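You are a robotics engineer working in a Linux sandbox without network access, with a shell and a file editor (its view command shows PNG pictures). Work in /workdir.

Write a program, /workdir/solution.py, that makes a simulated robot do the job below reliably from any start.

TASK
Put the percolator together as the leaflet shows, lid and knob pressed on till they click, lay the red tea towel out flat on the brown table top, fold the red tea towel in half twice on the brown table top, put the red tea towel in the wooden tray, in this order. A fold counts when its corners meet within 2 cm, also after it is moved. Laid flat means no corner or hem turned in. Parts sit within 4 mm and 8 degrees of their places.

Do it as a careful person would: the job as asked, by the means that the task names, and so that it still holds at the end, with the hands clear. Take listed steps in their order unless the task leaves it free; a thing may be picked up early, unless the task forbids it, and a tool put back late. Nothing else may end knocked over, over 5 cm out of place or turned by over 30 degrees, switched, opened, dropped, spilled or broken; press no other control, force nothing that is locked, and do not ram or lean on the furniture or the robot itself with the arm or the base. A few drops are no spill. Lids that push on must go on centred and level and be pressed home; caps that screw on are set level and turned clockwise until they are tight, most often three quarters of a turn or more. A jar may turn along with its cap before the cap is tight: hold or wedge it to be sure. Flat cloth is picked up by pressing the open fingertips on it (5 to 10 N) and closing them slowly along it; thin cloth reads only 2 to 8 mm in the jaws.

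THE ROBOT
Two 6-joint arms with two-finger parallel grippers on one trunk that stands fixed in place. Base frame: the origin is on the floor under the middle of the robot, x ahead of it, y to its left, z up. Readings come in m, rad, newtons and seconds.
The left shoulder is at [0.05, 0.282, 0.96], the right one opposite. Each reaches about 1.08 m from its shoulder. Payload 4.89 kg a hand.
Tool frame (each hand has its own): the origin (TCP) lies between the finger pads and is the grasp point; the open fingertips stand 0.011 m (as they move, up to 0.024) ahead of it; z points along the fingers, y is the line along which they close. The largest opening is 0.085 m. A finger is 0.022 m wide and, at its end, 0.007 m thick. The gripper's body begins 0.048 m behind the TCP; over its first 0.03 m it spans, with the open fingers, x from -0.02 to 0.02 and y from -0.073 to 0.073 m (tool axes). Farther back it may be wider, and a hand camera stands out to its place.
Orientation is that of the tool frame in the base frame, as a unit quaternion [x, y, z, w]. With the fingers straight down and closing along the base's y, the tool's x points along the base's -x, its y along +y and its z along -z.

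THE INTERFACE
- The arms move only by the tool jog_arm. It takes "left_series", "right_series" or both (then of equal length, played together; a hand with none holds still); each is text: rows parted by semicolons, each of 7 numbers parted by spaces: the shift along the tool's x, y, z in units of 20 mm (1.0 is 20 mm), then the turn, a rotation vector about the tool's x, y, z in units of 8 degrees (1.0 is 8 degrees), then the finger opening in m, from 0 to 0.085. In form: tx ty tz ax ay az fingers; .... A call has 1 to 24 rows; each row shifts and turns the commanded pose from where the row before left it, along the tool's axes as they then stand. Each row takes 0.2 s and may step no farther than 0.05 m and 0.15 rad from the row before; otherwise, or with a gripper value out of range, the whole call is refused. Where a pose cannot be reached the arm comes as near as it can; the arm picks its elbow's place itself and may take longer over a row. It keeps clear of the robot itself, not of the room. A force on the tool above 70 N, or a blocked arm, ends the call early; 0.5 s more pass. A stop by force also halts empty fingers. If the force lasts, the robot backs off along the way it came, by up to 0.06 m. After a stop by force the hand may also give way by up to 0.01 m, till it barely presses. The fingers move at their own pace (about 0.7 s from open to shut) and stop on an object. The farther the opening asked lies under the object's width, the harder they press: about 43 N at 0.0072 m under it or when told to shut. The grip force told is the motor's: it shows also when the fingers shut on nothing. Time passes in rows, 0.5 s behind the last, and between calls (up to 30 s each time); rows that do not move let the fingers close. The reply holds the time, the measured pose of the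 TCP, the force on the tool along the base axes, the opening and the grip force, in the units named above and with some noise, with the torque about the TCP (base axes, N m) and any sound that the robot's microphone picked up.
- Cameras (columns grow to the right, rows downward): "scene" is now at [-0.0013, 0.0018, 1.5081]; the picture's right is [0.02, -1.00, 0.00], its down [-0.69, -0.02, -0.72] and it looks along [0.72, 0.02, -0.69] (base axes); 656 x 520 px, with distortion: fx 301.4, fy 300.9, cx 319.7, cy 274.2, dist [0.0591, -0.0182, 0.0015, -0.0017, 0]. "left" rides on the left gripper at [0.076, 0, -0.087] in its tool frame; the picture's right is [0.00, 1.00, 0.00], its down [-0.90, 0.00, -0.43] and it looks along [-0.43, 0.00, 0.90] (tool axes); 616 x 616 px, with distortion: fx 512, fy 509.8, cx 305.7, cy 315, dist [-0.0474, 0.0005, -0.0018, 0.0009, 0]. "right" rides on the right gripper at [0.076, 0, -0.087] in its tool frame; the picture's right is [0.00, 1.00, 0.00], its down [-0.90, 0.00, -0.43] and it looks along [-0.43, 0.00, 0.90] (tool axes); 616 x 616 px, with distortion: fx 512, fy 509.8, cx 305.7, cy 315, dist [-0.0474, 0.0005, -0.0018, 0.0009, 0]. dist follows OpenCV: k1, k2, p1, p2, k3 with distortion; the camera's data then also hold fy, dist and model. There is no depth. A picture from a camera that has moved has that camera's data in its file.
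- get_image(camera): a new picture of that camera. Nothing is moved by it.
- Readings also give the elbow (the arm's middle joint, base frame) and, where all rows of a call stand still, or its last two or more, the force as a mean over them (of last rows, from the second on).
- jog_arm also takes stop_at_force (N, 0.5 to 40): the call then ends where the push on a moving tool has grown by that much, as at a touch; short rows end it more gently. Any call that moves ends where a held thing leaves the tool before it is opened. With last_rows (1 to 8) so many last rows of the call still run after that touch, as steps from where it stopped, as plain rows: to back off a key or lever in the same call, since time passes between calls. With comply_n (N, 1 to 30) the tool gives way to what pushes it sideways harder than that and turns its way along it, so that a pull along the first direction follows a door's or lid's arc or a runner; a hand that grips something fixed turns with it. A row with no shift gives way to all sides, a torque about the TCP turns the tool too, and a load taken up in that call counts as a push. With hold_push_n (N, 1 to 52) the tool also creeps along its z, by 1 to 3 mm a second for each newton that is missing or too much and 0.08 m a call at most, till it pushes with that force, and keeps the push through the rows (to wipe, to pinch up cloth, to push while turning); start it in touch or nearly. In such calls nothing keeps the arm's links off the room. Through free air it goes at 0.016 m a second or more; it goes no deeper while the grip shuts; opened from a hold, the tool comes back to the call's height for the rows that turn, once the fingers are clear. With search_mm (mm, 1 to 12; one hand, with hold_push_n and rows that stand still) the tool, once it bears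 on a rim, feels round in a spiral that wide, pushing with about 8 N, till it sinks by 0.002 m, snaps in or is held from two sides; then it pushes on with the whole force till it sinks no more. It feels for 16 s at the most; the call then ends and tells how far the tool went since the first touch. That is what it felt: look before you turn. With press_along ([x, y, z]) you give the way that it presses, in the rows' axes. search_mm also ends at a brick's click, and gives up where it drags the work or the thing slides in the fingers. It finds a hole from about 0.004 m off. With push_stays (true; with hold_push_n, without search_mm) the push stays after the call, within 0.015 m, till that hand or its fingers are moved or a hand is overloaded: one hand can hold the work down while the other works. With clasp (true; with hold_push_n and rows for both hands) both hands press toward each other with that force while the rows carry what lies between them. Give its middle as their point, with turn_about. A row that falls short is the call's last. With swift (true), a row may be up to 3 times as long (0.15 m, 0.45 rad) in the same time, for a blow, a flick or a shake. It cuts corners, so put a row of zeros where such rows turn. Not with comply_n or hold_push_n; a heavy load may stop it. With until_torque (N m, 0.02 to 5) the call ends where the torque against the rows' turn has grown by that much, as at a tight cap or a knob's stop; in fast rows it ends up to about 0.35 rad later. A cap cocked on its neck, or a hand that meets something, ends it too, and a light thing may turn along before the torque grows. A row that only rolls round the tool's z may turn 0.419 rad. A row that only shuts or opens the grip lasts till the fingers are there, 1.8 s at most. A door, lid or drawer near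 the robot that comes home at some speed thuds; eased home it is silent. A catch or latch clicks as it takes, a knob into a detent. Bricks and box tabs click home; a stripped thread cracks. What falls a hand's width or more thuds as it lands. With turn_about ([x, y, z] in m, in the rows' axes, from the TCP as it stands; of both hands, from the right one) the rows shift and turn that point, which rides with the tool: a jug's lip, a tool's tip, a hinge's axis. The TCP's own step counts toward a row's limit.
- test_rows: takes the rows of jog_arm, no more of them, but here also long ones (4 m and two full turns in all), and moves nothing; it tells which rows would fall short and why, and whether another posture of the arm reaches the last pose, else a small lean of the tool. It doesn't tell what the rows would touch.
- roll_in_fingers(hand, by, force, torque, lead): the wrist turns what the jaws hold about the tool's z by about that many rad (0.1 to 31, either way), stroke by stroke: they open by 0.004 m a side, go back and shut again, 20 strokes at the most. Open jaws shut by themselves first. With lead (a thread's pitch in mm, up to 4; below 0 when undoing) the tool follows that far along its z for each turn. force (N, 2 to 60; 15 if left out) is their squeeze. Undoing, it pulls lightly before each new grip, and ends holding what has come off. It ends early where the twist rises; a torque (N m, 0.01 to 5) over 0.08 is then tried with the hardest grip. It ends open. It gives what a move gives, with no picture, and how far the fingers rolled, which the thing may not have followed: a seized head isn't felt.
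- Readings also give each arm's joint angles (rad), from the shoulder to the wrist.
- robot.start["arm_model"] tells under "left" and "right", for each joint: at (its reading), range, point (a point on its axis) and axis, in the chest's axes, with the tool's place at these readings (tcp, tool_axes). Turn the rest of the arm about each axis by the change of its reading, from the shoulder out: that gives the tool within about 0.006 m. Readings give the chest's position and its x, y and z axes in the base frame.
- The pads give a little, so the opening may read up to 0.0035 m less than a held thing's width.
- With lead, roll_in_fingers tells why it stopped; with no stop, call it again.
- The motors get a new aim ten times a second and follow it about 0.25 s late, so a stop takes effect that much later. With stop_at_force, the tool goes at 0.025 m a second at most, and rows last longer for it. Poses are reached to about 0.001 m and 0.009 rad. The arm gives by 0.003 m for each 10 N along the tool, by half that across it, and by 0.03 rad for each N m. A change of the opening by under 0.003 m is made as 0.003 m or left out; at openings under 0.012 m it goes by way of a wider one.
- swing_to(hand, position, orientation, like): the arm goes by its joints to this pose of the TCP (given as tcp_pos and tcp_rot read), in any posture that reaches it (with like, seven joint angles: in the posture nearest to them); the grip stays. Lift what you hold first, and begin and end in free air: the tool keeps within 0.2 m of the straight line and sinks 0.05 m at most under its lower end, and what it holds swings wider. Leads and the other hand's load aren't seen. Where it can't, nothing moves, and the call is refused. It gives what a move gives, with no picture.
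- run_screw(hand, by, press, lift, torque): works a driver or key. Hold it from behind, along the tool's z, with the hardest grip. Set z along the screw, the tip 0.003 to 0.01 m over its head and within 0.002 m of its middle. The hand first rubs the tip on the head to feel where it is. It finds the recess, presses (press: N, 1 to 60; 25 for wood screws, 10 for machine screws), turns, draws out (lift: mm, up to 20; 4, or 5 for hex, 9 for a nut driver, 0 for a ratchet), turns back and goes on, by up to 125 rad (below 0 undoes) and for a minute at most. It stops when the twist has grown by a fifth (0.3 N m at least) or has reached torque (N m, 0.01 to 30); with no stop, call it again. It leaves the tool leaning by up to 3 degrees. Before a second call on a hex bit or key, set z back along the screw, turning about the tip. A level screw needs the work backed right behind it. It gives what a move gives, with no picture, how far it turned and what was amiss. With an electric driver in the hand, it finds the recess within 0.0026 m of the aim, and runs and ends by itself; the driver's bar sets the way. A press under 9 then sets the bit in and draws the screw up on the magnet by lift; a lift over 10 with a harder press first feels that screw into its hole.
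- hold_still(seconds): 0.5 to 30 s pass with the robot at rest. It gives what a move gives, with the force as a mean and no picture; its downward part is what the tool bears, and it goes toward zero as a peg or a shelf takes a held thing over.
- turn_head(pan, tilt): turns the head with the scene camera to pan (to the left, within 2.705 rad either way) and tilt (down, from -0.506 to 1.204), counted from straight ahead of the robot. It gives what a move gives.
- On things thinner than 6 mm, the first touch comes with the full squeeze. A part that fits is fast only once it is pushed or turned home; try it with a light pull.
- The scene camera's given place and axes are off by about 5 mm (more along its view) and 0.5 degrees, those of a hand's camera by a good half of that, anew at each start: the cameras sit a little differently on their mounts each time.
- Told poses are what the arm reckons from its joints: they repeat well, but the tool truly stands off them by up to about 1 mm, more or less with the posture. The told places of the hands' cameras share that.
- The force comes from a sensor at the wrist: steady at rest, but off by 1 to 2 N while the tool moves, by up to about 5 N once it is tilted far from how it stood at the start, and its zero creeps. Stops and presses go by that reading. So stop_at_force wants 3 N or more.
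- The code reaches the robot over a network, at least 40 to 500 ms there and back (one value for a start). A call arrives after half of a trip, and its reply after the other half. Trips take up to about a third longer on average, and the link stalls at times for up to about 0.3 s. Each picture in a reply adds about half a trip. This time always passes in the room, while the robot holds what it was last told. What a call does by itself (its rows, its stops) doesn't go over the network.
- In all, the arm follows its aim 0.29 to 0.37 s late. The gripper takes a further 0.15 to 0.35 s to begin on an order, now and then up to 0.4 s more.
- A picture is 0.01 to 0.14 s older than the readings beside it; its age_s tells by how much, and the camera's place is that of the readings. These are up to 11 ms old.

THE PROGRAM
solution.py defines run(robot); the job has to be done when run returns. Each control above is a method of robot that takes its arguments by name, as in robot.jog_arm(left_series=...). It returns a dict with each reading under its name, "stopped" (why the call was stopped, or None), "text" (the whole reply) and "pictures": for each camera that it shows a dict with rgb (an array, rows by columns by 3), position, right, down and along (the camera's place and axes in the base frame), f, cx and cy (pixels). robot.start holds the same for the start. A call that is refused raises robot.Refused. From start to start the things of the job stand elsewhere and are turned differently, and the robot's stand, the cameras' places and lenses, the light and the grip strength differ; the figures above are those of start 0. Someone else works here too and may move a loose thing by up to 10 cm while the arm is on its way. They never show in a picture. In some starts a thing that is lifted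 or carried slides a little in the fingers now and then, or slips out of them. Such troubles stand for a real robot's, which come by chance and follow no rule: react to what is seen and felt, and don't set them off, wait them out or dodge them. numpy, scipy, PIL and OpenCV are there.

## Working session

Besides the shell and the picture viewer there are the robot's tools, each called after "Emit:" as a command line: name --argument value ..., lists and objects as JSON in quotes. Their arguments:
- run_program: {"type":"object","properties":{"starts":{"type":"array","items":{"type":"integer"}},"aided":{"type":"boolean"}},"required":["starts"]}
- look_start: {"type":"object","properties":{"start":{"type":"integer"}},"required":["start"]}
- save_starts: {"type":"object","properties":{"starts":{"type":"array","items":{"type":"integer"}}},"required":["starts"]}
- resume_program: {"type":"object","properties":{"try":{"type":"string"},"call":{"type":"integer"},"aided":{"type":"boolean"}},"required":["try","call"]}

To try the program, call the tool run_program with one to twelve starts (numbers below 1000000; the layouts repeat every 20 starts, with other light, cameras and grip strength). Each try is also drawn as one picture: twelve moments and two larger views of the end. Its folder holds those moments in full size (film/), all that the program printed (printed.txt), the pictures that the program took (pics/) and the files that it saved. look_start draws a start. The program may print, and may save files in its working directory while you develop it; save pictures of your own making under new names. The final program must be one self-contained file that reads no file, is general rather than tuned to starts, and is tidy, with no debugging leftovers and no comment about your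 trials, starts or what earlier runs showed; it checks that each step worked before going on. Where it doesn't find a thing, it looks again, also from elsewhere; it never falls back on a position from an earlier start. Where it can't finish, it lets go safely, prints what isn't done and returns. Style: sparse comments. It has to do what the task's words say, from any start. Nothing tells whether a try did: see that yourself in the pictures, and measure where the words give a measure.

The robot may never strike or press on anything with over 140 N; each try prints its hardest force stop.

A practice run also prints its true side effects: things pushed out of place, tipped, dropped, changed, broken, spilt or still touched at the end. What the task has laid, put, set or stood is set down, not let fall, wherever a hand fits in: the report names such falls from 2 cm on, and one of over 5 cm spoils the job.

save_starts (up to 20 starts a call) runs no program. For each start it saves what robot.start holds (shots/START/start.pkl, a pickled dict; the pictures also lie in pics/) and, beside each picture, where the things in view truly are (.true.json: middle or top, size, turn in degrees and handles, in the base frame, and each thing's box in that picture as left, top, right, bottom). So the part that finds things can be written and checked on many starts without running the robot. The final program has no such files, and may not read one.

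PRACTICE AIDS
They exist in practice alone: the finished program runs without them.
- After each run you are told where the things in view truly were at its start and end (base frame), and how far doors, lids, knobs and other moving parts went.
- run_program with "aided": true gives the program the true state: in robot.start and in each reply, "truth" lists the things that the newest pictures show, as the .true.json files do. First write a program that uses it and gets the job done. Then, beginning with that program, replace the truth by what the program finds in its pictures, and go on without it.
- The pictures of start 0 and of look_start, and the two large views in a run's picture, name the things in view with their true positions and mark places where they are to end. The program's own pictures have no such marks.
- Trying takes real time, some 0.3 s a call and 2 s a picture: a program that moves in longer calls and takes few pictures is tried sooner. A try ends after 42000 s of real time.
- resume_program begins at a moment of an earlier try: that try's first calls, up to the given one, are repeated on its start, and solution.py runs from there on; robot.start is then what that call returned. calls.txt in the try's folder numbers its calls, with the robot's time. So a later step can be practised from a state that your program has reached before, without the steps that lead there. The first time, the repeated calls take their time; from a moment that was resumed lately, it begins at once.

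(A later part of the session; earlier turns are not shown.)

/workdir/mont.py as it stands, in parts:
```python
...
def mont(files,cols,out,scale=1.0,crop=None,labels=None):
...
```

```bash
cd /workdir && for d in runs/*_start*; do [ -f $d/log.txt ] || continue; awk -v d=$(basename $d) '/ == /{part=$3" "$4} /STATE/{exit} /left the tool|thud|slid in|slip/{print d, "["part"]", $0}' $d/log.txt | cut -c1-170; done; echo; for r in 042_start125 042_start133 042_start135 043_start138 043_start142; do echo "== $r"; awk '/left the tool/{c=16} /STATE/{exit} c>0 && !/ pic /{print; c--}' runs/$r/log.txt | cut -c1-190; done
```

```text
006_start2 [] pinch r t 68.9 [ 0.8051 -0.0721  0.7658] e [0. 0. 0.] F [0.5, 0.4, 1.7] w 0.0 41.7 stopped in row 8 (right hand): the held thing left the tool; the comma
010_start43 [lid ]  77.4   !! 47 ['stopped in row 13 (right hand): the held thing left the tool; the commanded pose is now the measured one']
017_start55 [] 326.3   !! 38 ['stopped in row 9 (left hand): the held thing left the tool; the commanded pose is now the measured one']
025_start55 [] 402.0 AGAIN the towel slipped
027_start55 [] 437.9   !! 46 ['stopped in row 9 (left hand): the held thing left the tool; the commanded pose is now the measured one']
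033_start103 [pump stem]  29.1   !! 16 ['stopped in row 8 (right hand): the held thing left the tool; the commanded pose is now the measured one']
033_start107 [basket ]  37.5   !! 21 ['stopped in row 5 (right hand): the held thing left the tool; the commanded pose is now the measured one']
033_start111 [pump stem]  16.8   !! 8 ['stopped in row 6 (right hand): the held thing left the tool; the commanded pose is now the measured one']
037_start119 [spreader disc]  65.9   !! 35 ['heard: thud', 'stopped in row 7 (right hand): the held thing left the tool; the commanded pose is now the measured one']
037_start120 [lid ] 100.3   !! 55 ['stopped in row 5 (right hand): the held thing left the tool; the commanded pose is now the measured one']
037_start122 [basket ]  33.6   !! 20 ['heard: thud', 'stopped in row 8 (right hand): the held thing left the tool; the commanded pose is now the measured one']
039_start115 [] 316.1   !! 33 ['stopped in row 5 (right hand): the held thing left the tool; the commanded pose is now the measured one']
042_start125 [basket ]  30.7   !! 21 ['stopped in row 5 (right hand): the held thing left the tool; the commanded pose is now the measured one']
042_start133 [knob ] 116.2   !! 74 ['stopped in row 5 (right hand): the held thing left the tool; the commanded pose is now the measured one']
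042_start135 [lid ] 123.3   !! 78 ['stopped in row 5 (right hand): the held thing left the tool; the commanded pose is now the measured one']
042_start135 [lid ] 138.5   !! 89 ['heard: thud', 'stopped in row 8 (right hand): the held thing left the tool; the commanded pose is now the measured one']
043_start138 [lid ]  89.0   !! 54 ['stopped in row 5 (right hand): the held thing left the tool; the commanded pose is now the measured one']
043_start142 [basket ]  39.9   !! 20 ['stopped in row 6 (right hand): the held thing left the tool; the commanded pose is now the measured one']

== 042_start125
 30.7   !! 21 ['stopped in row 5 (right hand): the held thing left the tool; the commanded pose is now the measured one']
 33.7 locate basket None [ 0.8525 -0.3954  0.7402] 0.97
 35.3 locate basket None [ 0.8527 -0.3955  0.7402] 0.99
 35.3 locate pot None [ 0.8566 -0.2096  0.74  ] 0.16
 37.9 locate pot None [ 0.8891 -0.1696  0.7395] 0.97
 41.1 locate basket 0.02 [ 0.8531 -0.3952  0.74  ] 0.99
 43.9 down [0.2351 0.0774 0.9011] [-0.3  0.8  1. ]
 49.3 held [0.3548 0.0106 0.1283] [ 0.0872  0.1269 -0.0154] 0.97
 49.3 locate pot 0.012 [ 0.8893 -0.1695  0.7402] 0.98
 57.5   !! 38 ["stopped in row 14 (right hand): the force on the tool changed by as much as was asked; the commanded pose now lies on the row's line, as far along as the tool g"]
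 57.5 in [ 0.7814  0.4096 64.8678] [0.2 0.9 1.6]
 60.3 seated [ 0.7379  1.0865 65.4455] 0.65 {'centre': [0.89, -0.168, 0.824], 'tilt': 0, 'foot_top_z': [0.805, 0.843]}
 60.3 == spreader disc
 62.9 locate spreader disc 0.02 [ 0.7784 -0.124   0.7401] 0.89
 65.8 down [ 0.764   0.1188 -0.7476] [-0.5  1.3  0.7]
 69.7 held [ 0.6396 -0.2266  0.231 ] [-0.2684 -0.1326  0.05  ] 0.82
== 042_start133
116.2   !! 74 ['stopped in row 5 (right hand): the held thing left the tool; the commanded pose is now the measured one']
119.6 locate knob None [ 0.706  -0.2957  0.74  ] 1.0
121.5 locate knob None [ 0.7061 -0.2959  0.74  ] 1.0
121.5 locate pot None [ 1.0383 -0.2997  0.8586] 0.45
123.7 locate pot None [ 1.0134 -0.2986  0.8586] 0.34
126.2 locate pot None [ 0.8134 -0.1566  0.8586] 0.27
129.4 locate pot None [ 0.8425 -0.1023  0.8591] 0.98
133.4 locate knob 0.02 [ 0.705  -0.2959  0.7402] 0.98
136.8 down [-0.3863  0.007   0.0017] [-0.1  0.6  0.4]
141.6 held [-0.1727  0.0873  0.0778] [ 0.0087 -0.1047 -0.0012] 0.91
141.6 locate pot 0.012 [ 0.8418 -0.1024  0.8591] 0.96
147.0   !! 95 ["stopped in row 3 (right hand): the force on the tool changed by as much as was asked; the commanded pose now lies on the row's line, as far along as the tool go"]
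147.0 in [  0.1867   0.1361 137.9138] [-0.2 -0.3  0.9]
148.8   !! 96 ['heard: snap']
148.8 press 20 [ 0.8415 -0.103   0.9124] [-2.7 -2.  19.7] 0.0291
154.3 seated [ -0.1171   0.0496 137.5419] 0.86 {'centre': [0.841, -0.103, 0.89], 'tilt': 0, 'foot_top_z': [0.877, 0.903]}
== 042_start135
123.3   !! 78 ['stopped in row 5 (right hand): the held thing left the tool; the commanded pose is now the measured one']
126.8 locate lid None [ 0.7246 -0.3951  0.7404] 0.96
128.6 locate lid None [ 0.7245 -0.3949  0.7404] 0.98
128.6 locate pot None [ 0.806  -0.204   0.7398] 0.87
131.7 locate lid 0.02 [ 0.7247 -0.3951  0.7409] 0.99
134.8 down [ 0.0609 -0.4448 -0.1034] [0.1 0.  0.7]
138.5   !! 89 ['heard: thud', 'stopped in row 8 (right hand): the held thing left the tool; the commanded pose is now the measured one']
141.9 locate lid None [ 0.7288 -0.3923  0.7404] 0.99
143.7 locate lid None [ 0.7289 -0.3922  0.7404] 0.98
143.7 locate pot None [ 0.8058 -0.2042  0.7398] 0.86
146.8 locate lid 0.02 [ 0.7289 -0.392   0.7408] 0.96
149.9 down [-0.5933 -0.1972 -0.1344] [-0.1 -0.4  0.6]
154.4 held [ 1.1434 -0.1107  0.3774] [-0.2056 -0.1619  0.0356] 0.92
154.4 locate pot 0.012 [ 0.8055 -0.2048  0.7403] 0.93
159.6   !! 104 ["stopped in row 2 (right hand): the force on the tool changed by as much as was asked; the commanded pose now lies on the row's line, as far along as the tool go"]
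159.6 in [ -0.3844  -0.1516 119.2845] [ 0.1 -0.1  1.4]
161.4   !! 105 ['heard: snap']
161.4 press 20 [ 0.8049 -0.2047  0.9036] [-2.9 -0.9 19.2] 0.0201
166.3 seated [  0.3015  -0.048  119.079 ] 0.95 {'centre': [0.805, -0.204, 0.873], 'tilt': 0, 'foot_top_z': [0.858, 0.887]}
166.3 == knob
169.2 locate knob 0.02 [ 0.6721 -0.2069  0.7403] 0.98
172.5 down [0.2072 0.0916 0.4402] [-0.1 -0.3  0.4]
== 043_start138
 89.0   !! 54 ['stopped in row 5 (right hand): the held thing left the tool; the commanded pose is now the measured one']
 92.3 locate lid None [ 0.6859 -0.2779  0.7402] 0.98
 94.3 locate lid None [ 0.6861 -0.2777  0.7403] 0.95
 94.3 locate pot None [ 0.901  -0.1363  0.7397] 0.85
 97.8 locate lid 0.02 [ 0.6856 -0.2775  0.7405] 0.97
101.1 down [-0.5502  0.008  -0.3574] [ 0.5 -0.4  0.3]
106.0 held [0.7375 0.1603 0.3453] [ 0.0318  0.0324 -0.0056] 0.97
106.0 locate pot 0.012 [ 0.8993 -0.1371  0.7399] 0.83
110.4   !! 68 ["stopped in row 6 (right hand): the force on the tool changed by as much as was asked; the commanded pose now lies on the row's line, as far along as the tool go"]
110.4 in [ -0.2509   0.0969 119.2114] [-0.3  0.   0. ]
112.2   !! 69 ['heard: snap']
112.2 press 20 [ 0.8988 -0.1368  0.9029] [-4.6 -1.1 18.2] 0.0196
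118.0 seated [  0.8651  -0.1071 118.4811] 0.95 {'centre': [0.899, -0.137, 0.873], 'tilt': 0, 'foot_top_z': [0.858, 0.887]}
118.0 == knob
121.0 locate knob 0.02 [ 0.7545 -0.1415  0.74  ] 0.97
124.6 down [-0.0132 -0.2036  0.1222] [ 0.9 -0.1 -0.1]
== 043_start142
 39.9   !! 20 ['stopped in row 6 (right hand): the held thing left the tool; the commanded pose is now the measured one']
 44.3 locate basket None [ 0.6893 -0.3778  0.7402] 0.99
 47.1 locate basket None [ 0.6891 -0.3778  0.7402] 0.99
 47.1 locate pot None [ 1.0442 -0.3436  0.7399] 0.26
 50.4 locate pot None [ 0.8545 -0.1587  0.7399] 0.96
 54.4 locate basket 0.02 [ 0.6884 -0.3778  0.7405] 1.0
 58.7 down [ 0.4956  0.2676 -0.1056] [0.1 0.4 0.2]
 64.6 held [1.0206 0.418  0.2701] [ 0.0456 -0.1194 -0.0075] 0.97
 64.6 locate pot 0.012 [ 0.8538 -0.1592  0.7402] 0.8
 73.7   !! 37 ["stopped in row 14 (right hand): the force on the tool changed by as much as was asked; the commanded pose now lies on the row's line, as far along as the tool g"]
 73.7 in [ 0.4933  0.2037 64.9978] [-0.2  0.7  1.5]
 77.3 seated [ 0.8669  0.5614 65.6285] 0.78 {'centre': [0.854, -0.158, 0.824], 'tilt': 0, 'foot_top_z': [0.805, 0.843]}
 77.3 == spreader disc
 81.0 locate spreader disc 0.02 [ 0.7302 -0.1215  0.7405] 0.82
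 85.4 down [-0.0323 -0.0064 -0.1097] [-0.1  0.5  0.8]
 89.9 held [ 1.2306 -0.0339  0.1168] [-0.3437 -0.0244  0.0636] 0.82
```

```bash
cd /workdir && for r in 037_start122 033_start111 033_start103; do echo == $r; grep -v "  pic" runs/$r/log.txt | head -32 | tail -24 | cut -c1-150; ls runs/$r/pics | grep png | head -24 | tr '\n' ' '; done; cat big.py; cat mont.py
```

```text
== 037_start122
 10.9 down [ 0.0784 -0.1057 -0.1433] [ 0.4 -0.1  0.5]
 15.3 held [-0.2174 -0.3642 -0.1474] [ 0.4226  0.1484 -0.071 ] 0.77
 15.3 locate pot 0.012 [ 0.8524 -0.1582  0.74  ] 0.96
 20.4   !! 11 ["stopped in row 6 (right hand): the force on the tool changed by as much as was asked; the commanded pose now lies on the row's line, a
 20.4 in [0.46   0.0404 7.052 ] [-0.4 -0.6  0.9]
 23.3 seated [-0.0305 -0.0778  4.2034] 0.49 {'centre': [0.853, -0.159, 0.802], 'tilt': 0, 'foot_top_z': [0.744, 0.86]}
 23.3 == basket
 26.8 locate basket 0.02 [ 0.6659 -0.3449  0.74  ] 0.96
 29.8 down [-0.3502 -0.5849  0.4787] [0.3 0.4 0.5]
 33.6   !! 20 ['heard: thud', 'stopped in row 8 (right hand): the held thing left the tool; the commanded pose is now the measured one']
 36.8 locate basket None [ 0.6928 -0.3985  0.7401] 0.47
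 39.0 locate basket None [ 0.6932 -0.3982  0.7401] 0.55
 41.4 locate basket None [ 1.0412 -0.1654  0.74  ] 0.22
 44.4 locate basket None [ 1.0206 -0.2626  0.74  ] 0.22
 46.7 locate basket None [0.8745 0.1121 0.74  ] 0.24
 49.4 locate basket None [0.8256 0.1662 0.74  ] 0.14
 53.7 locate basket None [ 0.6926 -0.3973  0.7401] 0.6
 56.2 locate basket None [ 1.0228 -0.2702  0.7401] 0.17
 59.3 locate basket None [ 0.7262 -0.1242  0.74  ] 0.27
 62.0 seated [-852.1761  159.088  -740.1353] 0.0 {'centre': [0.696, -0.399, 0.764], 'tilt': 11, 'foot_top_z': [0.738, 0.79]}
 64.7 locate basket None [ 0.6927 -0.3977  0.7401] 0.51
 64.7 locate pot None [ 0.8525 -0.1569  0.7398] 0.85
 67.5 locate basket None [ 0.6933 -0.3983  0.7401] 0.57
 69.8 locate basket None [ 1.0487 -0.4005  0.74  ] 0.17
000_left.png 000_right.png 000_scene.png 002_right.png 005_right.png 011_right.png 017_right.png 020_right.png 029_right.png 032_right.png 034_right.png 037_right.png 039_right.png 041_right.png 044_right.png 047_right.png 049_right.png 052_right.png 054_right.png 057_right.png 059_right.png 062_right.png 064_right.png 067_right.png == 033_start111
  3.0 locate pot None [ 0.9221 -0.1782  0.7396] 0.91
  3.0 locate pump stem None [ 0.9092 -0.4542  0.74  ] 0.85
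  3.0 locate basket None [ 0.6927 -0.0829  0.74  ] 0.87
  3.0 locate spreader disc None [ 0.7724 -0.2154  0.7402] 0.95
  3.0 locate lid None [ 0.6963 -0.3409  0.7404] 0.95
  3.0 locate knob None [ 0.8688 -0.3517  0.74  ] 1.0
  3.0 == pump stem
  8.6 locate pump stem 0.02 [ 0.9093 -0.453   0.7403] 0.77
 13.1 down [-0.8172 -0.0975  0.3696] [ 0.1 -0.2 -0.1]
 16.8   !! 8 ['stopped in row 6 (right hand): the held thing left the tool; the commanded pose is now the measured one']
 20.7 locate pump stem None [ 1.0421 -0.4374  0.74  ] 0.33
 20.7 locate pot None [ 0.9964 -0.4179  0.74  ] 0.17
 24.6 locate pump stem None [ 1.0294 -0.1958  0.74  ] 0.34
 24.6 locate pot None [ 0.9221 -0.1781  0.7395] 0.9
 28.2 locate pump stem None [ 1.0468 -0.454   0.74  ] 0.34
 31.9 locate pump stem None [ 1.0363 -0.1773  0.74  ] 0.34
 35.0 locate pump stem None [ 0.6915 -0.0777  0.74  ] 0.38
 38.4 locate pump stem None [ 0.7048 -0.0988  0.74  ] 0.27
 43.5 locate pump stem None [ 1.0393 -0.3484  0.74  ] 0.33
 46.8 locate pump stem None [ 1.0282 -0.4255  0.74  ] 0.32
 50.7 locate pump stem None [ 0.6918 -0.0872  0.74  ] 0.43
000_left.png 000_right.png 000_scene.png 002_right.png 005_right.png 014_right.png 016_right.png 019_right.png 021_right.png 024_right.png 026_right.png 029_right.png 031_right.png 034_right.png == 033_start103
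  3.0 locate spreader disc None [ 0.9116 -0.3322  0.74  ] 0.48
  3.0 locate lid None [ 0.6863 -0.3814  0.7403] 0.96
  3.0 locate knob None [ 0.8089 -0.1646  0.7401] 0.93
  7.5 locate spreader disc None [ 0.9049 -0.3323  0.74  ] 0.48
 10.9 locate spreader disc None [0.8622 0.1149 0.74  ] 0.28
 13.6 locate spreader disc None [ 0.698  -0.0619  0.7402] 0.96
 13.6 == pump stem
 16.9 locate pump stem 0.02 [ 0.7997 -0.0702  0.7401] 0.68
 21.2 down [-0.6347  0.3961 -0.2481] [0.2 0.2 0.2]
 25.9 held [-0.1234  0.8147 -0.1359] [ 0.5631 -0.0576 -0.0977] 0.64
 25.9 locate pot 0.012 [ 0.9274 -0.1871  0.7395] 0.97
 29.1   !! 16 ['stopped in row 8 (right hand): the held thing left the tool; the commanded pose is now the measured one']
 31.7   !! 18 ["stopped in row 3 (right hand): the force on the tool changed by as much as was asked; the commanded pose now lies on the row's line, a
 31.7 in [ 0.471   0.2804 27.3732] [-0.6  0.3  2.1]
 35.9 locate pump stem None [ 0.6964 -0.0666  0.74  ] 0.4
 35.9 locate pot None [ 0.9276 -0.1874  0.7397] 0.82
 39.9 locate pump stem None [ 1.0353 -0.2883  0.74  ] 0.31
 42.9 locate pump stem None [ 1.0415 -0.2915  0.74  ] 0.31
 46.5 locate pump stem None [ 1.0388 -0.1799  0.7401] 0.37
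 49.4 locate pump stem None [0.8744 0.0751 0.74  ] 0.32
 52.7 locate pump stem None [0.846  0.1286 0.74  ] 0.34
 57.7 locate pump stem None [ 0.8874 -0.3318  0.74  ] 0.34
 60.8 locate pump stem None [ 1.0312 -0.4281  0.74  ] 0.29
 64.5 locate pump stem None [ 1.0386 -0.2814  0.74  ] 0.35
000_left.png 000_right.png 000_scene.png 002_right.png 005_right.png 007_right.png 010_right.png 012_right.png 019_right.png 026_right.png 029_right.png 031_right.png 034_right.png 036_right.png 039_right.png 042_right.png 044_right.png 047_right.png # big.py RUN n n n ... : pictures at a larger size
import sys,glob
from mont import mont
import cv2
fs=[glob.glob('runs/%s/pics/%03d_*.png'%(sys.argv[1],int(n)))[0] for n in sys.argv[2:]]
cols=2 if len(fs) in(2,4) else 3
mont([cv2.resize(cv2.imread(f),(616,616)) for f in fs],cols,'v/a.png',min(1.25,1500/cols/616),labels=[f.split('/')[-1][:-4] for f in fs])
import sys,cv2,numpy as np
def mont(files,cols,out,scale=1.0,crop=None,labels=None):
    ims=[]
    for i,f in enumerate(files):
        im=cv2.imread(f) if isinstance(f,str) else f
        if crop: im=im[crop[1]:crop[3],crop[0]:crop[2]]
        im=cv2.resize(im,None,fx=scale,fy=scale,interpolation=cv2.INTER_CUBIC if scale>1 else cv2.INTER_AREA)
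        im=im.copy()
        lab=labels[i] if labels else (f[-28:] if isinstance(f,str) else str(i))
        cv2.putText(im,lab,(3,14),0,0.45,(0,0,0),3);cv2.putText(im,lab,(3,14),0,0.45,(0,255,255),1)
        ims.append(im)
    h=max(i.shape[0] for i in ims);w=max(i.shape[1] for i in ims)
    rows=(len(ims)+cols-1)//cols
    M=np.zeros((rows*h,cols*w,3),np.uint8)
    for i,im in enumerate(ims):
        M[i//cols*h:i//cols*h+im.shape[0],i%cols*w:i%cols*w+im.shape[1]]=im
    cv2.imwrite(out,M)
if __name__=='__main__':
    mont(sys.argv[4:],int(sys.argv[2]),sys.argv[1],float(sys.argv[3]))
```

```bash
cd /workdir && python3 - <<'EOF'
import cv2
from mont import mont
fs=['037_start122/pics/032_right','037_start122/pics/047_right','037_start122/pics/017_right','033_start111/pics/014_right','033_start111/pics/005_right','033_start103/pics/026_right']
mont([cv2.imread('runs/%s.png'%f) for f in fs],3,'v/a.png',0.9,labels=fs)
EOF
ls runs/037_start122/; tail -3 runs/037_start122/printed.txt
```

```text
calls.txt
film
film.png
log.txt
pics
printed.txt
solution.py
Stopped: the basket was not found standing on the table. Not done: the percolator is put together; the towel lies folded in the tray; the percolator is back in its place.
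```

View /workdir/v/a.png

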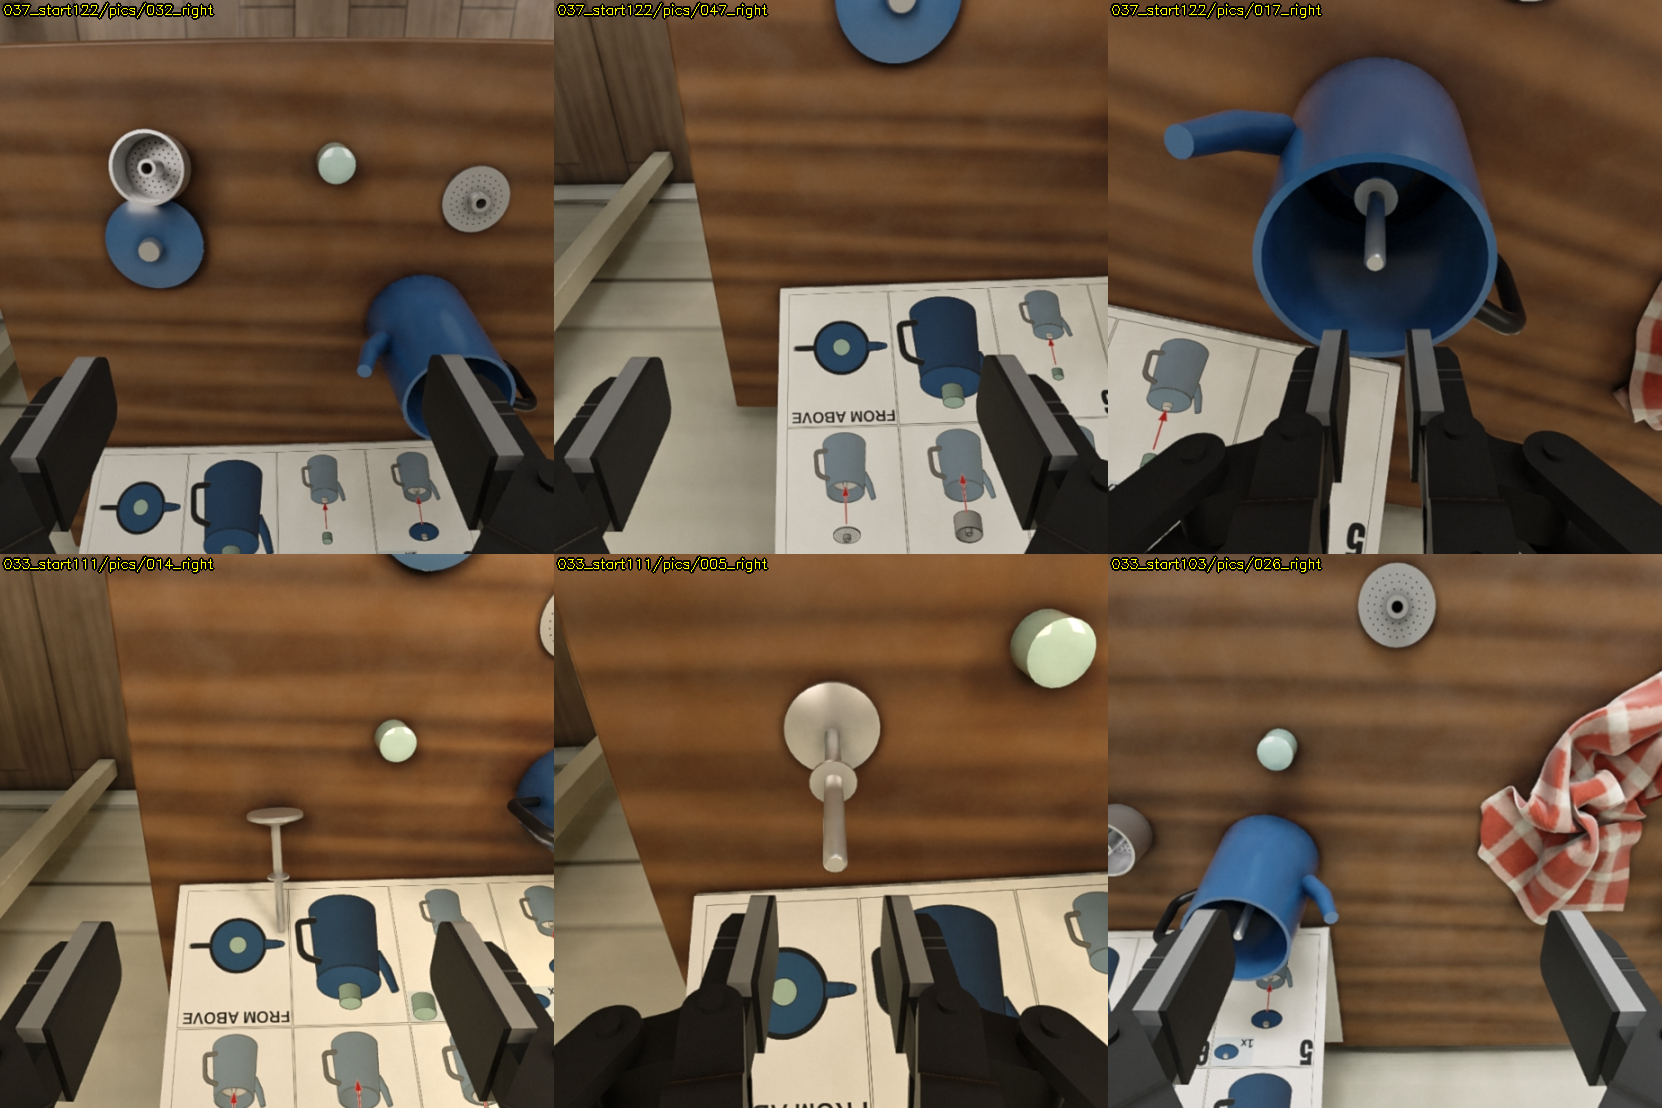

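```bash
cd /workdir && wc -l src/*.py && cat src/a_geo.py src/b_eye.py
```

```text
   96 src/a_geo.py
  131 src/b_eye.py
   94 src/c_parts.py
  135 src/d_rig.py
  308 src/e_pot.py
  301 src/f_cloth.py
  264 src/g_towel.py
  371 src/h_job.py
   24 src/z_run.py
 1724 total
"""Puts the percolator together, then spreads the tea towel, folds it twice and lays it in the tray."""
from collections import namedtuple
from contextlib import suppress

import cv2
import numpy as np
from scipy import ndimage as ndi
from scipy.spatial.transform import Rotation as Rot

TABLE, FRONT = 0.74, 0.6
X, Y, UP = np.eye(3)
DOWN = np.diag([-1.0, 1.0, -1.0])
OPEN = 0.085


class Trouble(Exception):
    pass


def norm(v):
    return np.linalg.norm(v, axis=-1)


def unit(v):
    v = np.asarray(v, float)
    return v / (norm(v)[..., None] + 1e-12)


def cross(a, b):
    return a[..., 0] * b[..., 1] - a[..., 1] * b[..., 0]


def left_of(v):
    return np.stack([-v[..., 1], v[..., 0]], -1)


def heading(v):
    return np.degrees(np.arctan2(v[1], v[0]))


def toward(degrees):
    a = np.radians(degrees)
    return np.stack([np.cos(a), np.sin(a)], -1)


def at(xy, height=0.0):
    return np.array([xy[0], xy[1], TABLE + height])


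def turn(axis, degrees):
    return Rot.from_rotvec(np.radians(degrees) * unit(axis)).as_matrix()


def tool(yaw=0.0, lean=0.0, roll=0.0):
    """Fingers down, tipped by lean toward the heading yaw, and rolled about their own line."""
    return turn(UP, yaw) @ turn(Y, -lean) @ turn(UP, roll) @ DOWN


def tip_ahead(width):
    return np.sqrt(0.0575 ** 2 - (width / 2 - 0.0055) ** 2) - 0.033


def tip_drop(R, width):
    """How far the lowest point of the rounded fingertips lies under the TCP."""
    return -R[2, 2] * (tip_ahead(width) - 0.004) + 0.004 + 0.007 * abs(R[2, 0]) + (width / 2 + 0.006) * abs(R[2, 1])


class Chain:
    """An arm's kinematics."""

    def __init__(self, model, chest):
        self.used = [i for i, a in enumerate(model["axis"]) if np.any(a)]
        self.zero, self.range, point, axis = (np.array(model[k], float)[self.used] for k in ("at", "range", "point", "axis"))
        self.point, self.axis = point + chest, unit(axis)
        self.tcp = np.array(model["tcp"]) + chest
        self.axes = Rot.from_matrix(np.array(model["tool_axes"]).T).as_matrix()

    def forward(self, q):
        R, t, points, axes = np.eye(3), np.zeros(3), [], []
        for T, p, a in zip(Rot.from_rotvec(self.axis * (q - self.zero)[:, None]).as_matrix(), self.point, self.axis):
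            points.append(R @ p + t)
            axes.append(R @ a)
            t, R = t + R @ (p - T @ p), R @ T
        return R @ self.tcp + t, R @ self.axes, np.array(points), np.array(axes)

    def solve(self, pos, R, q):
        """Joint angles near q for the pose, or None where it is out of reach or close to a singular posture."""
        for _ in range(25):
            p0, R0, points, axes = self.forward(q)
            miss = np.r_[pos - p0, 0.3 * Rot.from_matrix(R @ R0.T).as_rotvec()]
            J = np.vstack([np.cross(axes, p0 - points).T, 0.3 * axes.T])
            if norm(miss) < 5e-4:
                return q if abs(q[2]) > 0.3 and abs(np.sin(q[4])) > 0.3 else None
            step = np.linalg.solve(J.T @ J + 1e-4 * np.eye(len(q)), J.T @ miss)
            q = np.clip(q + step * min(1, 0.4 / np.abs(step).max()), self.range[:, 0] + 0.06, self.range[:, 1] - 0.06)
        return None


# Cameras

MOUNT_AT = np.array([0.0764, 0.0, -0.0868])
MOUNT = turn(Y, -25.48) @ turn(UP, 90)


def sample(image, uv):
    flat = uv.reshape(-1, 2).astype(np.float32)
    grid = np.pad(flat, ((0, -len(flat) % 512), (0, 0))).reshape(-1, 512, 2)
    out = cv2.remap(image, grid, None, cv2.INTER_LINEAR, borderMode=cv2.BORDER_REPLICATE)
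    return out.reshape(-1, *image.shape[2:])[:len(flat)].reshape(*uv.shape[:-1], *image.shape[2:])


class View:
    def __init__(self, picture):
        self.rgb = np.ascontiguousarray(picture["rgb"])
        self.pos = np.array(picture["position"], float)
        self.R = Rot.from_matrix(np.array([picture[k] for k in ("right", "down", "along")], float).T).as_matrix()
        self.K = np.array([[picture["f"], 0, picture["cx"]], [0, picture.get("fy", picture["f"]), picture["cy"]], [0, 0, 1.0]])
        self.dist = np.array(picture.get("dist", np.zeros(5)), float)
        self.tone = cv2.GaussianBlur(np.sqrt(self.rgb.astype(np.float32) + 4), (0, 0), 0.8)
        self.mask = np.pad(np.full(np.subtract(self.rgb.shape[:2], 6), 255, np.uint8), 3)

    def project(self, points):
        c = (np.asarray(points, float) - self.pos) @ self.R
        x, y = (np.clip(c[..., i] / np.maximum(c[..., 2], 1e-3), -1.7, 1.7) for i in (0, 1))
        k1, k2, p1, p2, k3 = self.dist
        r = x * x + y * y
        near = np.minimum(r, 2.5)
        gain = 1 + near * (k1 + near * (k2 + near * k3))
        u, v = x * gain + 2 * p1 * x * y + p2 * (r + 2 * x * x), y * gain + p1 * (r + 2 * y * y) + 2 * p2 * x * y
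        return np.stack([self.K[0, 0] * u + self.K[0, 2], self.K[1, 1] * v + self.K[1, 2]], -1)

    def sees(self, uv):
        return sample(self.mask, uv) > 200

    def hide(self, points, margin=0):
        hull = cv2.convexHull(self.project(points).round().astype(np.int32))
        cv2.fillConvexPoly(self.mask, hull, 0)
        if margin:
            cv2.polylines(self.mask, [hull], True, 0, 2 * margin)

    def normals(self, points, tangents):
        uv = self.project(points)
        return uv, -left_of(unit(self.project(points + 1e-4 * tangents) - uv))

    def steps(self, uv, normals, polarity, span=0.7):
        d = sample(self.tone, uv + normals * span) - sample(self.tone, uv - normals * span)
        return np.where(polarity == 0, np.sqrt((d * d).mean(-1)), np.maximum(0, polarity * d.mean(-1)))


def fit_edges(view, model, guess, spread, reaches=(5, 3, 1.5, 1.5)):
    """Moves a model's edges (points, tangents, polarities) onto the picture's; gives its parameters and the share found."""
    x, spread, share = np.array(guess, float), np.array(spread, float), 0.0
    for reach in reaches:
        points, tangents, polarity = model(x)
        uv, n = view.normals(points, tangents)
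        off = np.arange(-reach - 0.5, reach + 0.51, 0.5)
        s = view.steps(uv[:, None] + off[:, None] * n[:, None], n[:, None], polarity[:, None])
        peak = (s[:, 1:-1] >= s[:, :-2]) & (s[:, 1:-1] > s[:, 2:])
        i, k = np.arange(len(s)), (peak * s[:, 1:-1] * np.exp(-0.5 * (off[1:-1] / reach) ** 2)).argmax(1) + 1
        before, top, after = s[i, k - 1], s[i, k], s[i, k + 1]
        seen = view.sees(uv)
        good = seen & peak[i, k - 1] & (top > 0.2)
        if good.sum() < 8:
            return x, 0.0
        aim = uv + (off[k] + 0.25 * good * (before - after) / np.minimum(before - 2 * top + after, -1e-6))[:, None] * n

        def miss(y):
            return ((view.project(model(y)[0]) - aim) * n).sum(1)

        J = np.stack([(miss(x + e * 1e-3) - miss(x)) * 1e3 for e in np.diag(spread)], 1)
        for _ in range(6):
            r = miss(x)
            w = good * np.minimum(top, 0.8) / (1 + (r / (0.35 * reach)) ** 2) ** 2
            x = x - spread * np.linalg.solve(J.T @ (J * w[:, None]) + np.eye(len(x)), J.T @ (w * r) + (x - guess) / spread)
        share = (good & (np.abs(miss(x)) < 1.0)).sum() / max(seen.sum(), 0.4 * len(seen))
    return x, share


def pad_edges():
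    """The edges of the open finger pads, in the tool frame."""
    face, joint, back, near, far, tip, heel, nose = 0.0425, 0.04397, 0.04909, 0.011, -0.01086, 0.01093, -0.0265, 0.00913
    lines = [((near, joint, -0.0245), (near, joint, 0.004), -1, 16), ((near, back, 0.004), (near, back, -0.0245), 0, 16),
             ((far, face, -0.0245), (far, face, 0.004), 1, 16), ((-0.005, face, tip), (0.005, face, tip), 1, 8),
             ((near, 0.048, heel), (near, 0.045, heel), -1, 8), ((0.01, 0.0435, nose), (0.01, 0.048, nose), 0, 8)]
    rows = [(*(p * [1, side, 1]), *(unit(np.subtract(b, a)) * [1, side, 1]), polarity * side)
            for side in (1, -1) for a, b, polarity, count in lines for p in np.linspace(a, b, count)]
    return np.array(rows)[:, :3], np.array(rows)[:, 3:6], np.array(rows)[:, 6]


def camera_seat(picture):
    """Where the hand's camera truly sits on the tool, from where it sees the open pads; None if they don't show well."""
    view = View(picture)
    view.pos, view.R = MOUNT_AT, MOUNT
    points, tangents, polarity = pad_edges()
    grid = np.arange(-0.0108, 0.011, 0.0006)
    shifts = np.stack(np.meshgrid(grid, grid, grid[::2]), -1).reshape(-1, 3)
    _, n = view.normals(points, tangents)
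    score = np.minimum(view.steps(view.project(points[::3] + shifts[:, None]), n[::3], polarity[::3], 2.0), 1.2).mean(1)
    x, share = fit_edges(view, lambda y: (Rot.from_rotvec(y[3:]).apply(points) + y[:3], tangents, polarity),
                         np.r_[shifts[score.argmax()], 0, -0.0032, 0], [0.01] * 3 + [0.005] * 3)
    back = turn(Y, -0.18) @ Rot.from_rotvec(-x[3:]).as_matrix()
    return (back @ (MOUNT_AT - x[:3]), back @ MOUNT) if share > 0.75 else None


def box(xs, ys, zs):
    return np.array([(x, y, z) for x in xs for y in ys for z in zs])


def hand_view(picture, seat, width):
    view = View(picture)
    view.tool_R = view.R @ MOUNT.T
    view.tool_pos = view.pos - view.tool_R @ MOUNT_AT
    view.pos, view.R = view.tool_pos + view.tool_R @ seat[0], view.tool_R @ seat[1]
    y, tip = width / 2, tip_ahead(width)
    pad = box((-0.011, 0.011), (y, y + 0.0066), (tip - 0.002, tip - 0.038))
    link = np.vstack([box((-0.007, 0.007), (y + 0.006, y + 0.013), [tip - 0.007]),
                      box((-0.013, 0.013), (y + 0.002, y + 0.016), (tip - 0.036, tip - 0.07))])
    knuckle = np.vstack([box((-0.014, 0.014), (y + 0.01, y + 0.033), [tip - 0.045]), box((-0.014, 0.014), (y + 0.01, 0.07), [-0.058])])
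    for side in (1, -1):
        for piece in (pad, link, knuckle):
            view.hide(view.tool_pos + (piece * [1, side, 1]) @ view.tool_R.T, 4)
    return view


def chroma(rgb, blur=1.0):
    x = np.log(cv2.GaussianBlur(rgb.astype(np.float32), (0, 0), blur) + 4)
    return x[..., 0] - x[..., 1], x[..., 1] - x[..., 2], x.mean(2)
```

```bash
cd /workdir && cat src/c_parts.py src/d_rig.py
```

```text
# The percolator's parts as the cameras see them

# rings: (radius, height, polarity, whole); walls: (radius, height) at both ends; paint: (radius, height) of a plain ring
Shape = namedtuple("Shape", "name colour radius top rings walls paint")
POT = Shape("pot", "blue", 0.05, 0.125, [(0.043, 0.125, 0, True), (0.0398, 0.125, -1, True), (0.05, 0.0, 0, False)],
            [(0.0497, 0.005, 0.0433, 0.12)], (0.036, 0.118))
STEM = Shape("pump stem", "grey", 0.025, 0.116, [(0.025, 0.0035, 1, True), (0.01, 0.061, 0, True), (0.0038, 0.1152, 0, True)],
             [(0.004, 0.072, 0.004, 0.112)], (0.017, 0.004))
BASKET = Shape("basket", "grey", 0.029, 0.038, [(0.029, 0.038, 1, True), (0.0263, 0.038, -1, True), (0.007, 0.037, 1, True),
                                                (0.0044, 0.037, -1, True), (0.029, 0.0, 0, False)], [], (0.02, 0.03))
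DISC = Shape("spreader disc", "grey", 0.03, 0.014, [(0.0297, 0.0033, 1, True), (0.008, 0.014, 0, True), (0.0044, 0.014, -1, True)],
             [], (0.026, 0.003))
LID = Shape("lid", "blue", 0.045, 0.029, [(0.0445, 0.0094, 0, True), (0.009, 0.029, 0, True)], [], (0.033, 0.013))
KNOB = Shape("knob", "green", 0.015, 0.026, [(0.015, 0.023, 1, True), (0.015, 0.0, 0, False)], [(0.015, 0.003, 0.015, 0.02)],
             (0.008, 0.024))
PARTS = [STEM, BASKET, DISC, LID, KNOB]
Pose = namedtuple("Pose", "foot axis share")


def edges_of(shape, foot, axis, eye, density=1.0):
    """The edges of a round thing that show from the eye; foot may be an array of places."""
    foot = np.asarray(foot, float)[..., None, :]
    u = unit(eye - foot - ((eye - foot) @ axis)[..., None] * axis)
    v = np.cross(axis, u)
    points, tangents, polarity = [], [], []
    for radius, height, sign, whole in shape.rings:
        count = int(density * (12 + 1100 * radius))
        a = (np.linspace(0, 2 * np.pi, count, endpoint=False) if whole else np.linspace(-1.1, 1.1, count // 2))[:, None]
        points.append(foot + height * axis + radius * (np.cos(a) * u + np.sin(a) * v))
        tangents.append(np.cos(a) * v - np.sin(a) * u)
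        polarity += [sign] * len(a)
    for r0, h0, r1, h1 in shape.walls:
        t = np.linspace(0, 1, int(8 * density))[:, None]
        radius, height = r0 + (r1 - r0) * t, h0 + (h1 - h0) * t
        slant = np.clip((r0 + (r1 - r0) / (h1 - h0) * ((eye - foot) @ axis - h0)) / ((eye - foot) * u).sum(-1), -0.9, 0.9)[..., None]
        for side in (1, -1):
            points.append(foot + height * axis + radius * (slant * u + side * np.sqrt(1 - slant ** 2) * v))
            tangents.append(np.broadcast_to(axis, points[-1].shape))
            polarity += [0] * len(t)
    return np.concatenate(points, -2), np.concatenate(tangents, -2), np.array(polarity)


def fit_shape(view, shape, foot, axis=UP, shift=0.004, lift=0.0006, tilt=1e-4, reaches=(5, 3, 1.5, 1.5)):
    top = foot + shape.top * axis

    def pose(x):
        leaning = Rot.from_rotvec([x[3], x[4], 0]).apply(axis)
        return top + x[:3] - shape.top * leaning, leaning

    x, share = fit_edges(view, lambda y: edges_of(shape, *pose(y), view.pos), np.zeros(5), [shift, shift, lift, tilt, tilt], reaches)
    return Pose(*pose(x), share)


def edge_scores(view, shape, feet, axis=UP, span=1.5):
    points, tangents, polarity = edges_of(shape, feet, axis, view.pos, 0.5)
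    uv, n = view.normals(points, tangents)
    seen = view.sees(uv)
    return (np.minimum(view.steps(uv, n, polarity, span), 1.0) * seen).sum(-1) / np.maximum(seen.sum(-1), 0.6 * seen.shape[-1])


def painted(view, colour):
    red, yellow, _ = chroma(view.rgb, 1.5)
    if colour == "blue":
        return (red + yellow < -0.25).astype(np.float32)
    pale = (np.abs(yellow) < 0.22) & (red > -0.3)
    return (pale & (red < (0.04 if colour == "green" else 0.22))).astype(np.float32)


def best_fit(view, shape, feet, gap, tries=3, span=1.5, axis=UP, **freedom):
    """Fits the shape from the most promising of these places."""
    best = Pose(np.zeros(3), UP, 0.0)
    scores = edge_scores(view, shape, feet, axis, span) if len(feet) else np.zeros(1)
    for _ in range(tries):
        if scores.max() < 0.2:
            break
        foot = feet[scores.argmax()]
        best = max(best, fit_shape(view, shape, foot, axis, **freedom), key=lambda p: p.share)
        scores = scores * (norm(feet - foot) > gap)
    return best


def grid(xs, ys, zs, step):
    return np.stack(np.meshgrid(*(np.arange(lo, hi + 1e-6, step) for lo, hi in (xs, ys, zs))), -1).reshape(-1, 3)


def find_on_table(view, shape, xs, ys, height=0.0):
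    step = np.clip(0.006 * (view.pos[2] - TABLE - height - shape.top), 0.001, 0.0025)
    feet = grid(xs, ys, [TABLE + height] * 2, step)
    uv = view.project(feet[:, None] + np.c_[shape.paint[0] * toward(np.arange(0, 360, 45)), np.full(8, shape.paint[1])])
    seen = view.sees(uv)
    feet = feet[(sample(painted(view, shape.colour), uv) * seen).sum(1) > np.maximum(0.7 * seen.sum(1), 2.5)]
    return best_fit(view, shape, feet, 0.005, 5)


# Moving the robot

def axes_of(angles):
    return Rot.from_rotvec(angles[:3], degrees=True).as_matrix() @ tool(angles[3])


class Rig:
    def __init__(self, robot):
        self.robot, self.reply, self.snaps = robot, robot.start, 0
        self.left, self.right = Hand(self, "left"), Hand(self, "right")

    def play(self, paths, **options):
        """Sends rows of (place, axes, opening) for one hand or both; True if nothing stopped them."""
        last = {hand: (hand.pos, hand.R) for hand in paths}
        count = len(next(iter(paths.values())))
        size = int(np.ceil(count / np.ceil(count / 24)))
        for first in range(0, count, size):
            series = {}
            for hand, path in paths.items():
                rows = []
                for pos, R, hand.asked in path[first:first + size]:
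                    pos0, R0 = last[hand]
                    spin = Rot.from_matrix(R0.T @ R).as_rotvec(degrees=True)
                    rows.append(" ".join("%.5f" % v for v in (*(R0.T @ (pos - pos0) / 0.02), *(spin / 8), hand.asked)))
                    last[hand] = pos, R
                series[hand.name + "_series"] = "; ".join(rows)
            self.reply = self.robot.jog_arm(**series, **options)
            self.snaps += "snap" in self.reply["text"]
            if self.reply["stopped"] or "out of reach" in self.reply["text"]:
                return False
        return True

    def glide(self, routes, speed=0.22, ease=0.4, **options):
        """Leads the hands together through their waypoints (place, axes, opening); what is None or left out stays."""
        knots = {}
        for hand, route in routes.items():
            knots[hand] = [(hand.pos, hand.R, hand.asked)]
            for stop in route:
                knots[hand].append(tuple(old if new is None else new for old, new in zip(knots[hand][-1], (*stop, None, None))))
        poses = {hand: np.array([np.r_[pos, hand.angles(pos, R)] for pos, R, _ in k]) for hand, k in knots.items()}
        steps = np.diff(list(poses.values()), axis=1)
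        legs = np.maximum(norm(steps[..., :3]) / speed, (norm(steps[..., 3:6]) + np.abs(steps[..., 6])) / 40).max(0) + 1e-3
        count = int(np.ceil((legs.sum() + ease) / 0.2))
        pace = np.minimum(1, np.minimum(np.arange(count) + 0.5, count - 0.5 - np.arange(count)) * 0.2 / max(ease, 1e-3))
        pace = pace if pace.sum() * 0.2 >= legs.sum() else np.ones(count)
        along = np.interp(np.cumsum(pace) / pace.sum() * legs.sum(), np.r_[0, np.cumsum(legs)], np.arange(len(legs) + 1))
        paths = {hand: [] for hand in routes}
        for hand, k in poses.items():
            for s in along:
                i = min(int(s), len(legs) - 1)
                x = k[i] + (k[i + 1] - k[i]) * (s - i)
                paths[hand].append((x[:3], axes_of(x[3:]), knots[hand][i + 1][2]))
        return self.play(paths, **options)

    def wait(self, seconds=0.5):
        self.reply = self.robot.hold_still(seconds=seconds)

    def scene(self):
        return View(self.robot.get_image(camera="scene")["pictures"]["scene"])


class Hand:
    def __init__(self, rig, name):
        self.rig, self.name, self.asked = rig, name, OPEN
        self.side = 1 if name == "left" else -1
        self.chain = Chain(rig.reply["arm_model"][name], np.array(rig.reply["chest position"]))
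        self.seat = camera_seat(rig.reply["pictures"][name])

    def reading(self, key):
        return np.array(self.rig.reply[self.name + "_" + key], float)

    pos = property(lambda self: self.reading("tcp_pos"))
    R = property(lambda self: Rot.from_quat(self.reading("tcp_rot")).as_matrix())
    width = property(lambda self: float(self.reading("width")))
    force = property(lambda self: self.reading("contact_force"))

    def look(self):
        picture = self.rig.robot.get_image(camera=self.name)["pictures"][self.name]
        if self.seat is None and self.width > OPEN - 0.001:
            self.seat = camera_seat(picture)
        return hand_view(picture, self.seat or (MOUNT_AT, MOUNT), self.width)

    def bearing(self, xy):
        return heading(np.asarray(xy[:2]) - self.chain.point[0, :2])

    def angles(self, pos, R):
        """The axes as a tilt (rotation vector) after a yaw, in degrees; the yaw is counted the way the wrist gets there."""
        tilt = Rot.align_vectors([R[:, 2]], [-UP])[0]
        middle = self.bearing(pos) + 10 * self.side
        return np.r_[tilt.as_rotvec(degrees=True), middle + (heading(tilt.inv().apply(-R[:, 0])) - middle + 180) % 360 - 180]

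    def reaches(self, *poses):
        q = self.reading("joint angles")[self.chain.used]
        for pos, R in poses:
            roll = self.side * (self.angles(pos, R)[3] - self.bearing(pos)) - 10
            q = self.chain.solve(pos, R, np.r_[q[:5], np.radians(roll)])
            if q is None or abs(roll) > 168:
                return False
        return True

    def leaning(self, pos, R):
        """The pose, with the fingers tipped away from the shoulder as far as the reach asks."""
        axis = np.r_[-left_of(toward(self.bearing(pos))), 0]
        tipped = [turn(axis, lean) @ R for lean in range(0, 50, 8)]
        return pos, next((T for T in tipped if self.reaches((pos, T))), tipped[-1])

    def move(self, *route, **options):
        return self.rig.glide({self: route}, **options)

    def shift(self, by, **options):
        return self.move((self.pos + by,), **options)

    def settle(self, pos, R):
        self.move((pos, R), speed=0.12)
        if norm(self.pos - pos) > 0.0012:
            self.move((pos, R), speed=0.12, ease=0.2)

    def feel(self, pos, speed=0.025, force=4):
        """Goes straight toward pos; True if it got there without a touch."""
        return self.move((pos,), speed=speed, ease=0, stop_at_force=force)

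    def bear(self, force):
        """Rises or sinks a little, till the wrist reads this upward force; True if it does."""
        for _ in range(3):
            extra = self.force[2] - force
            if abs(extra) < 1.2:
                break
            self.shift(UP * 0.00055 * extra, speed=0.03, ease=0.2)
        return abs(self.force[2] - force) < 1.5

    def grip(self, width):
        self.rig.play({self: [(self.pos, self.R, width)]})
        return self.width
```

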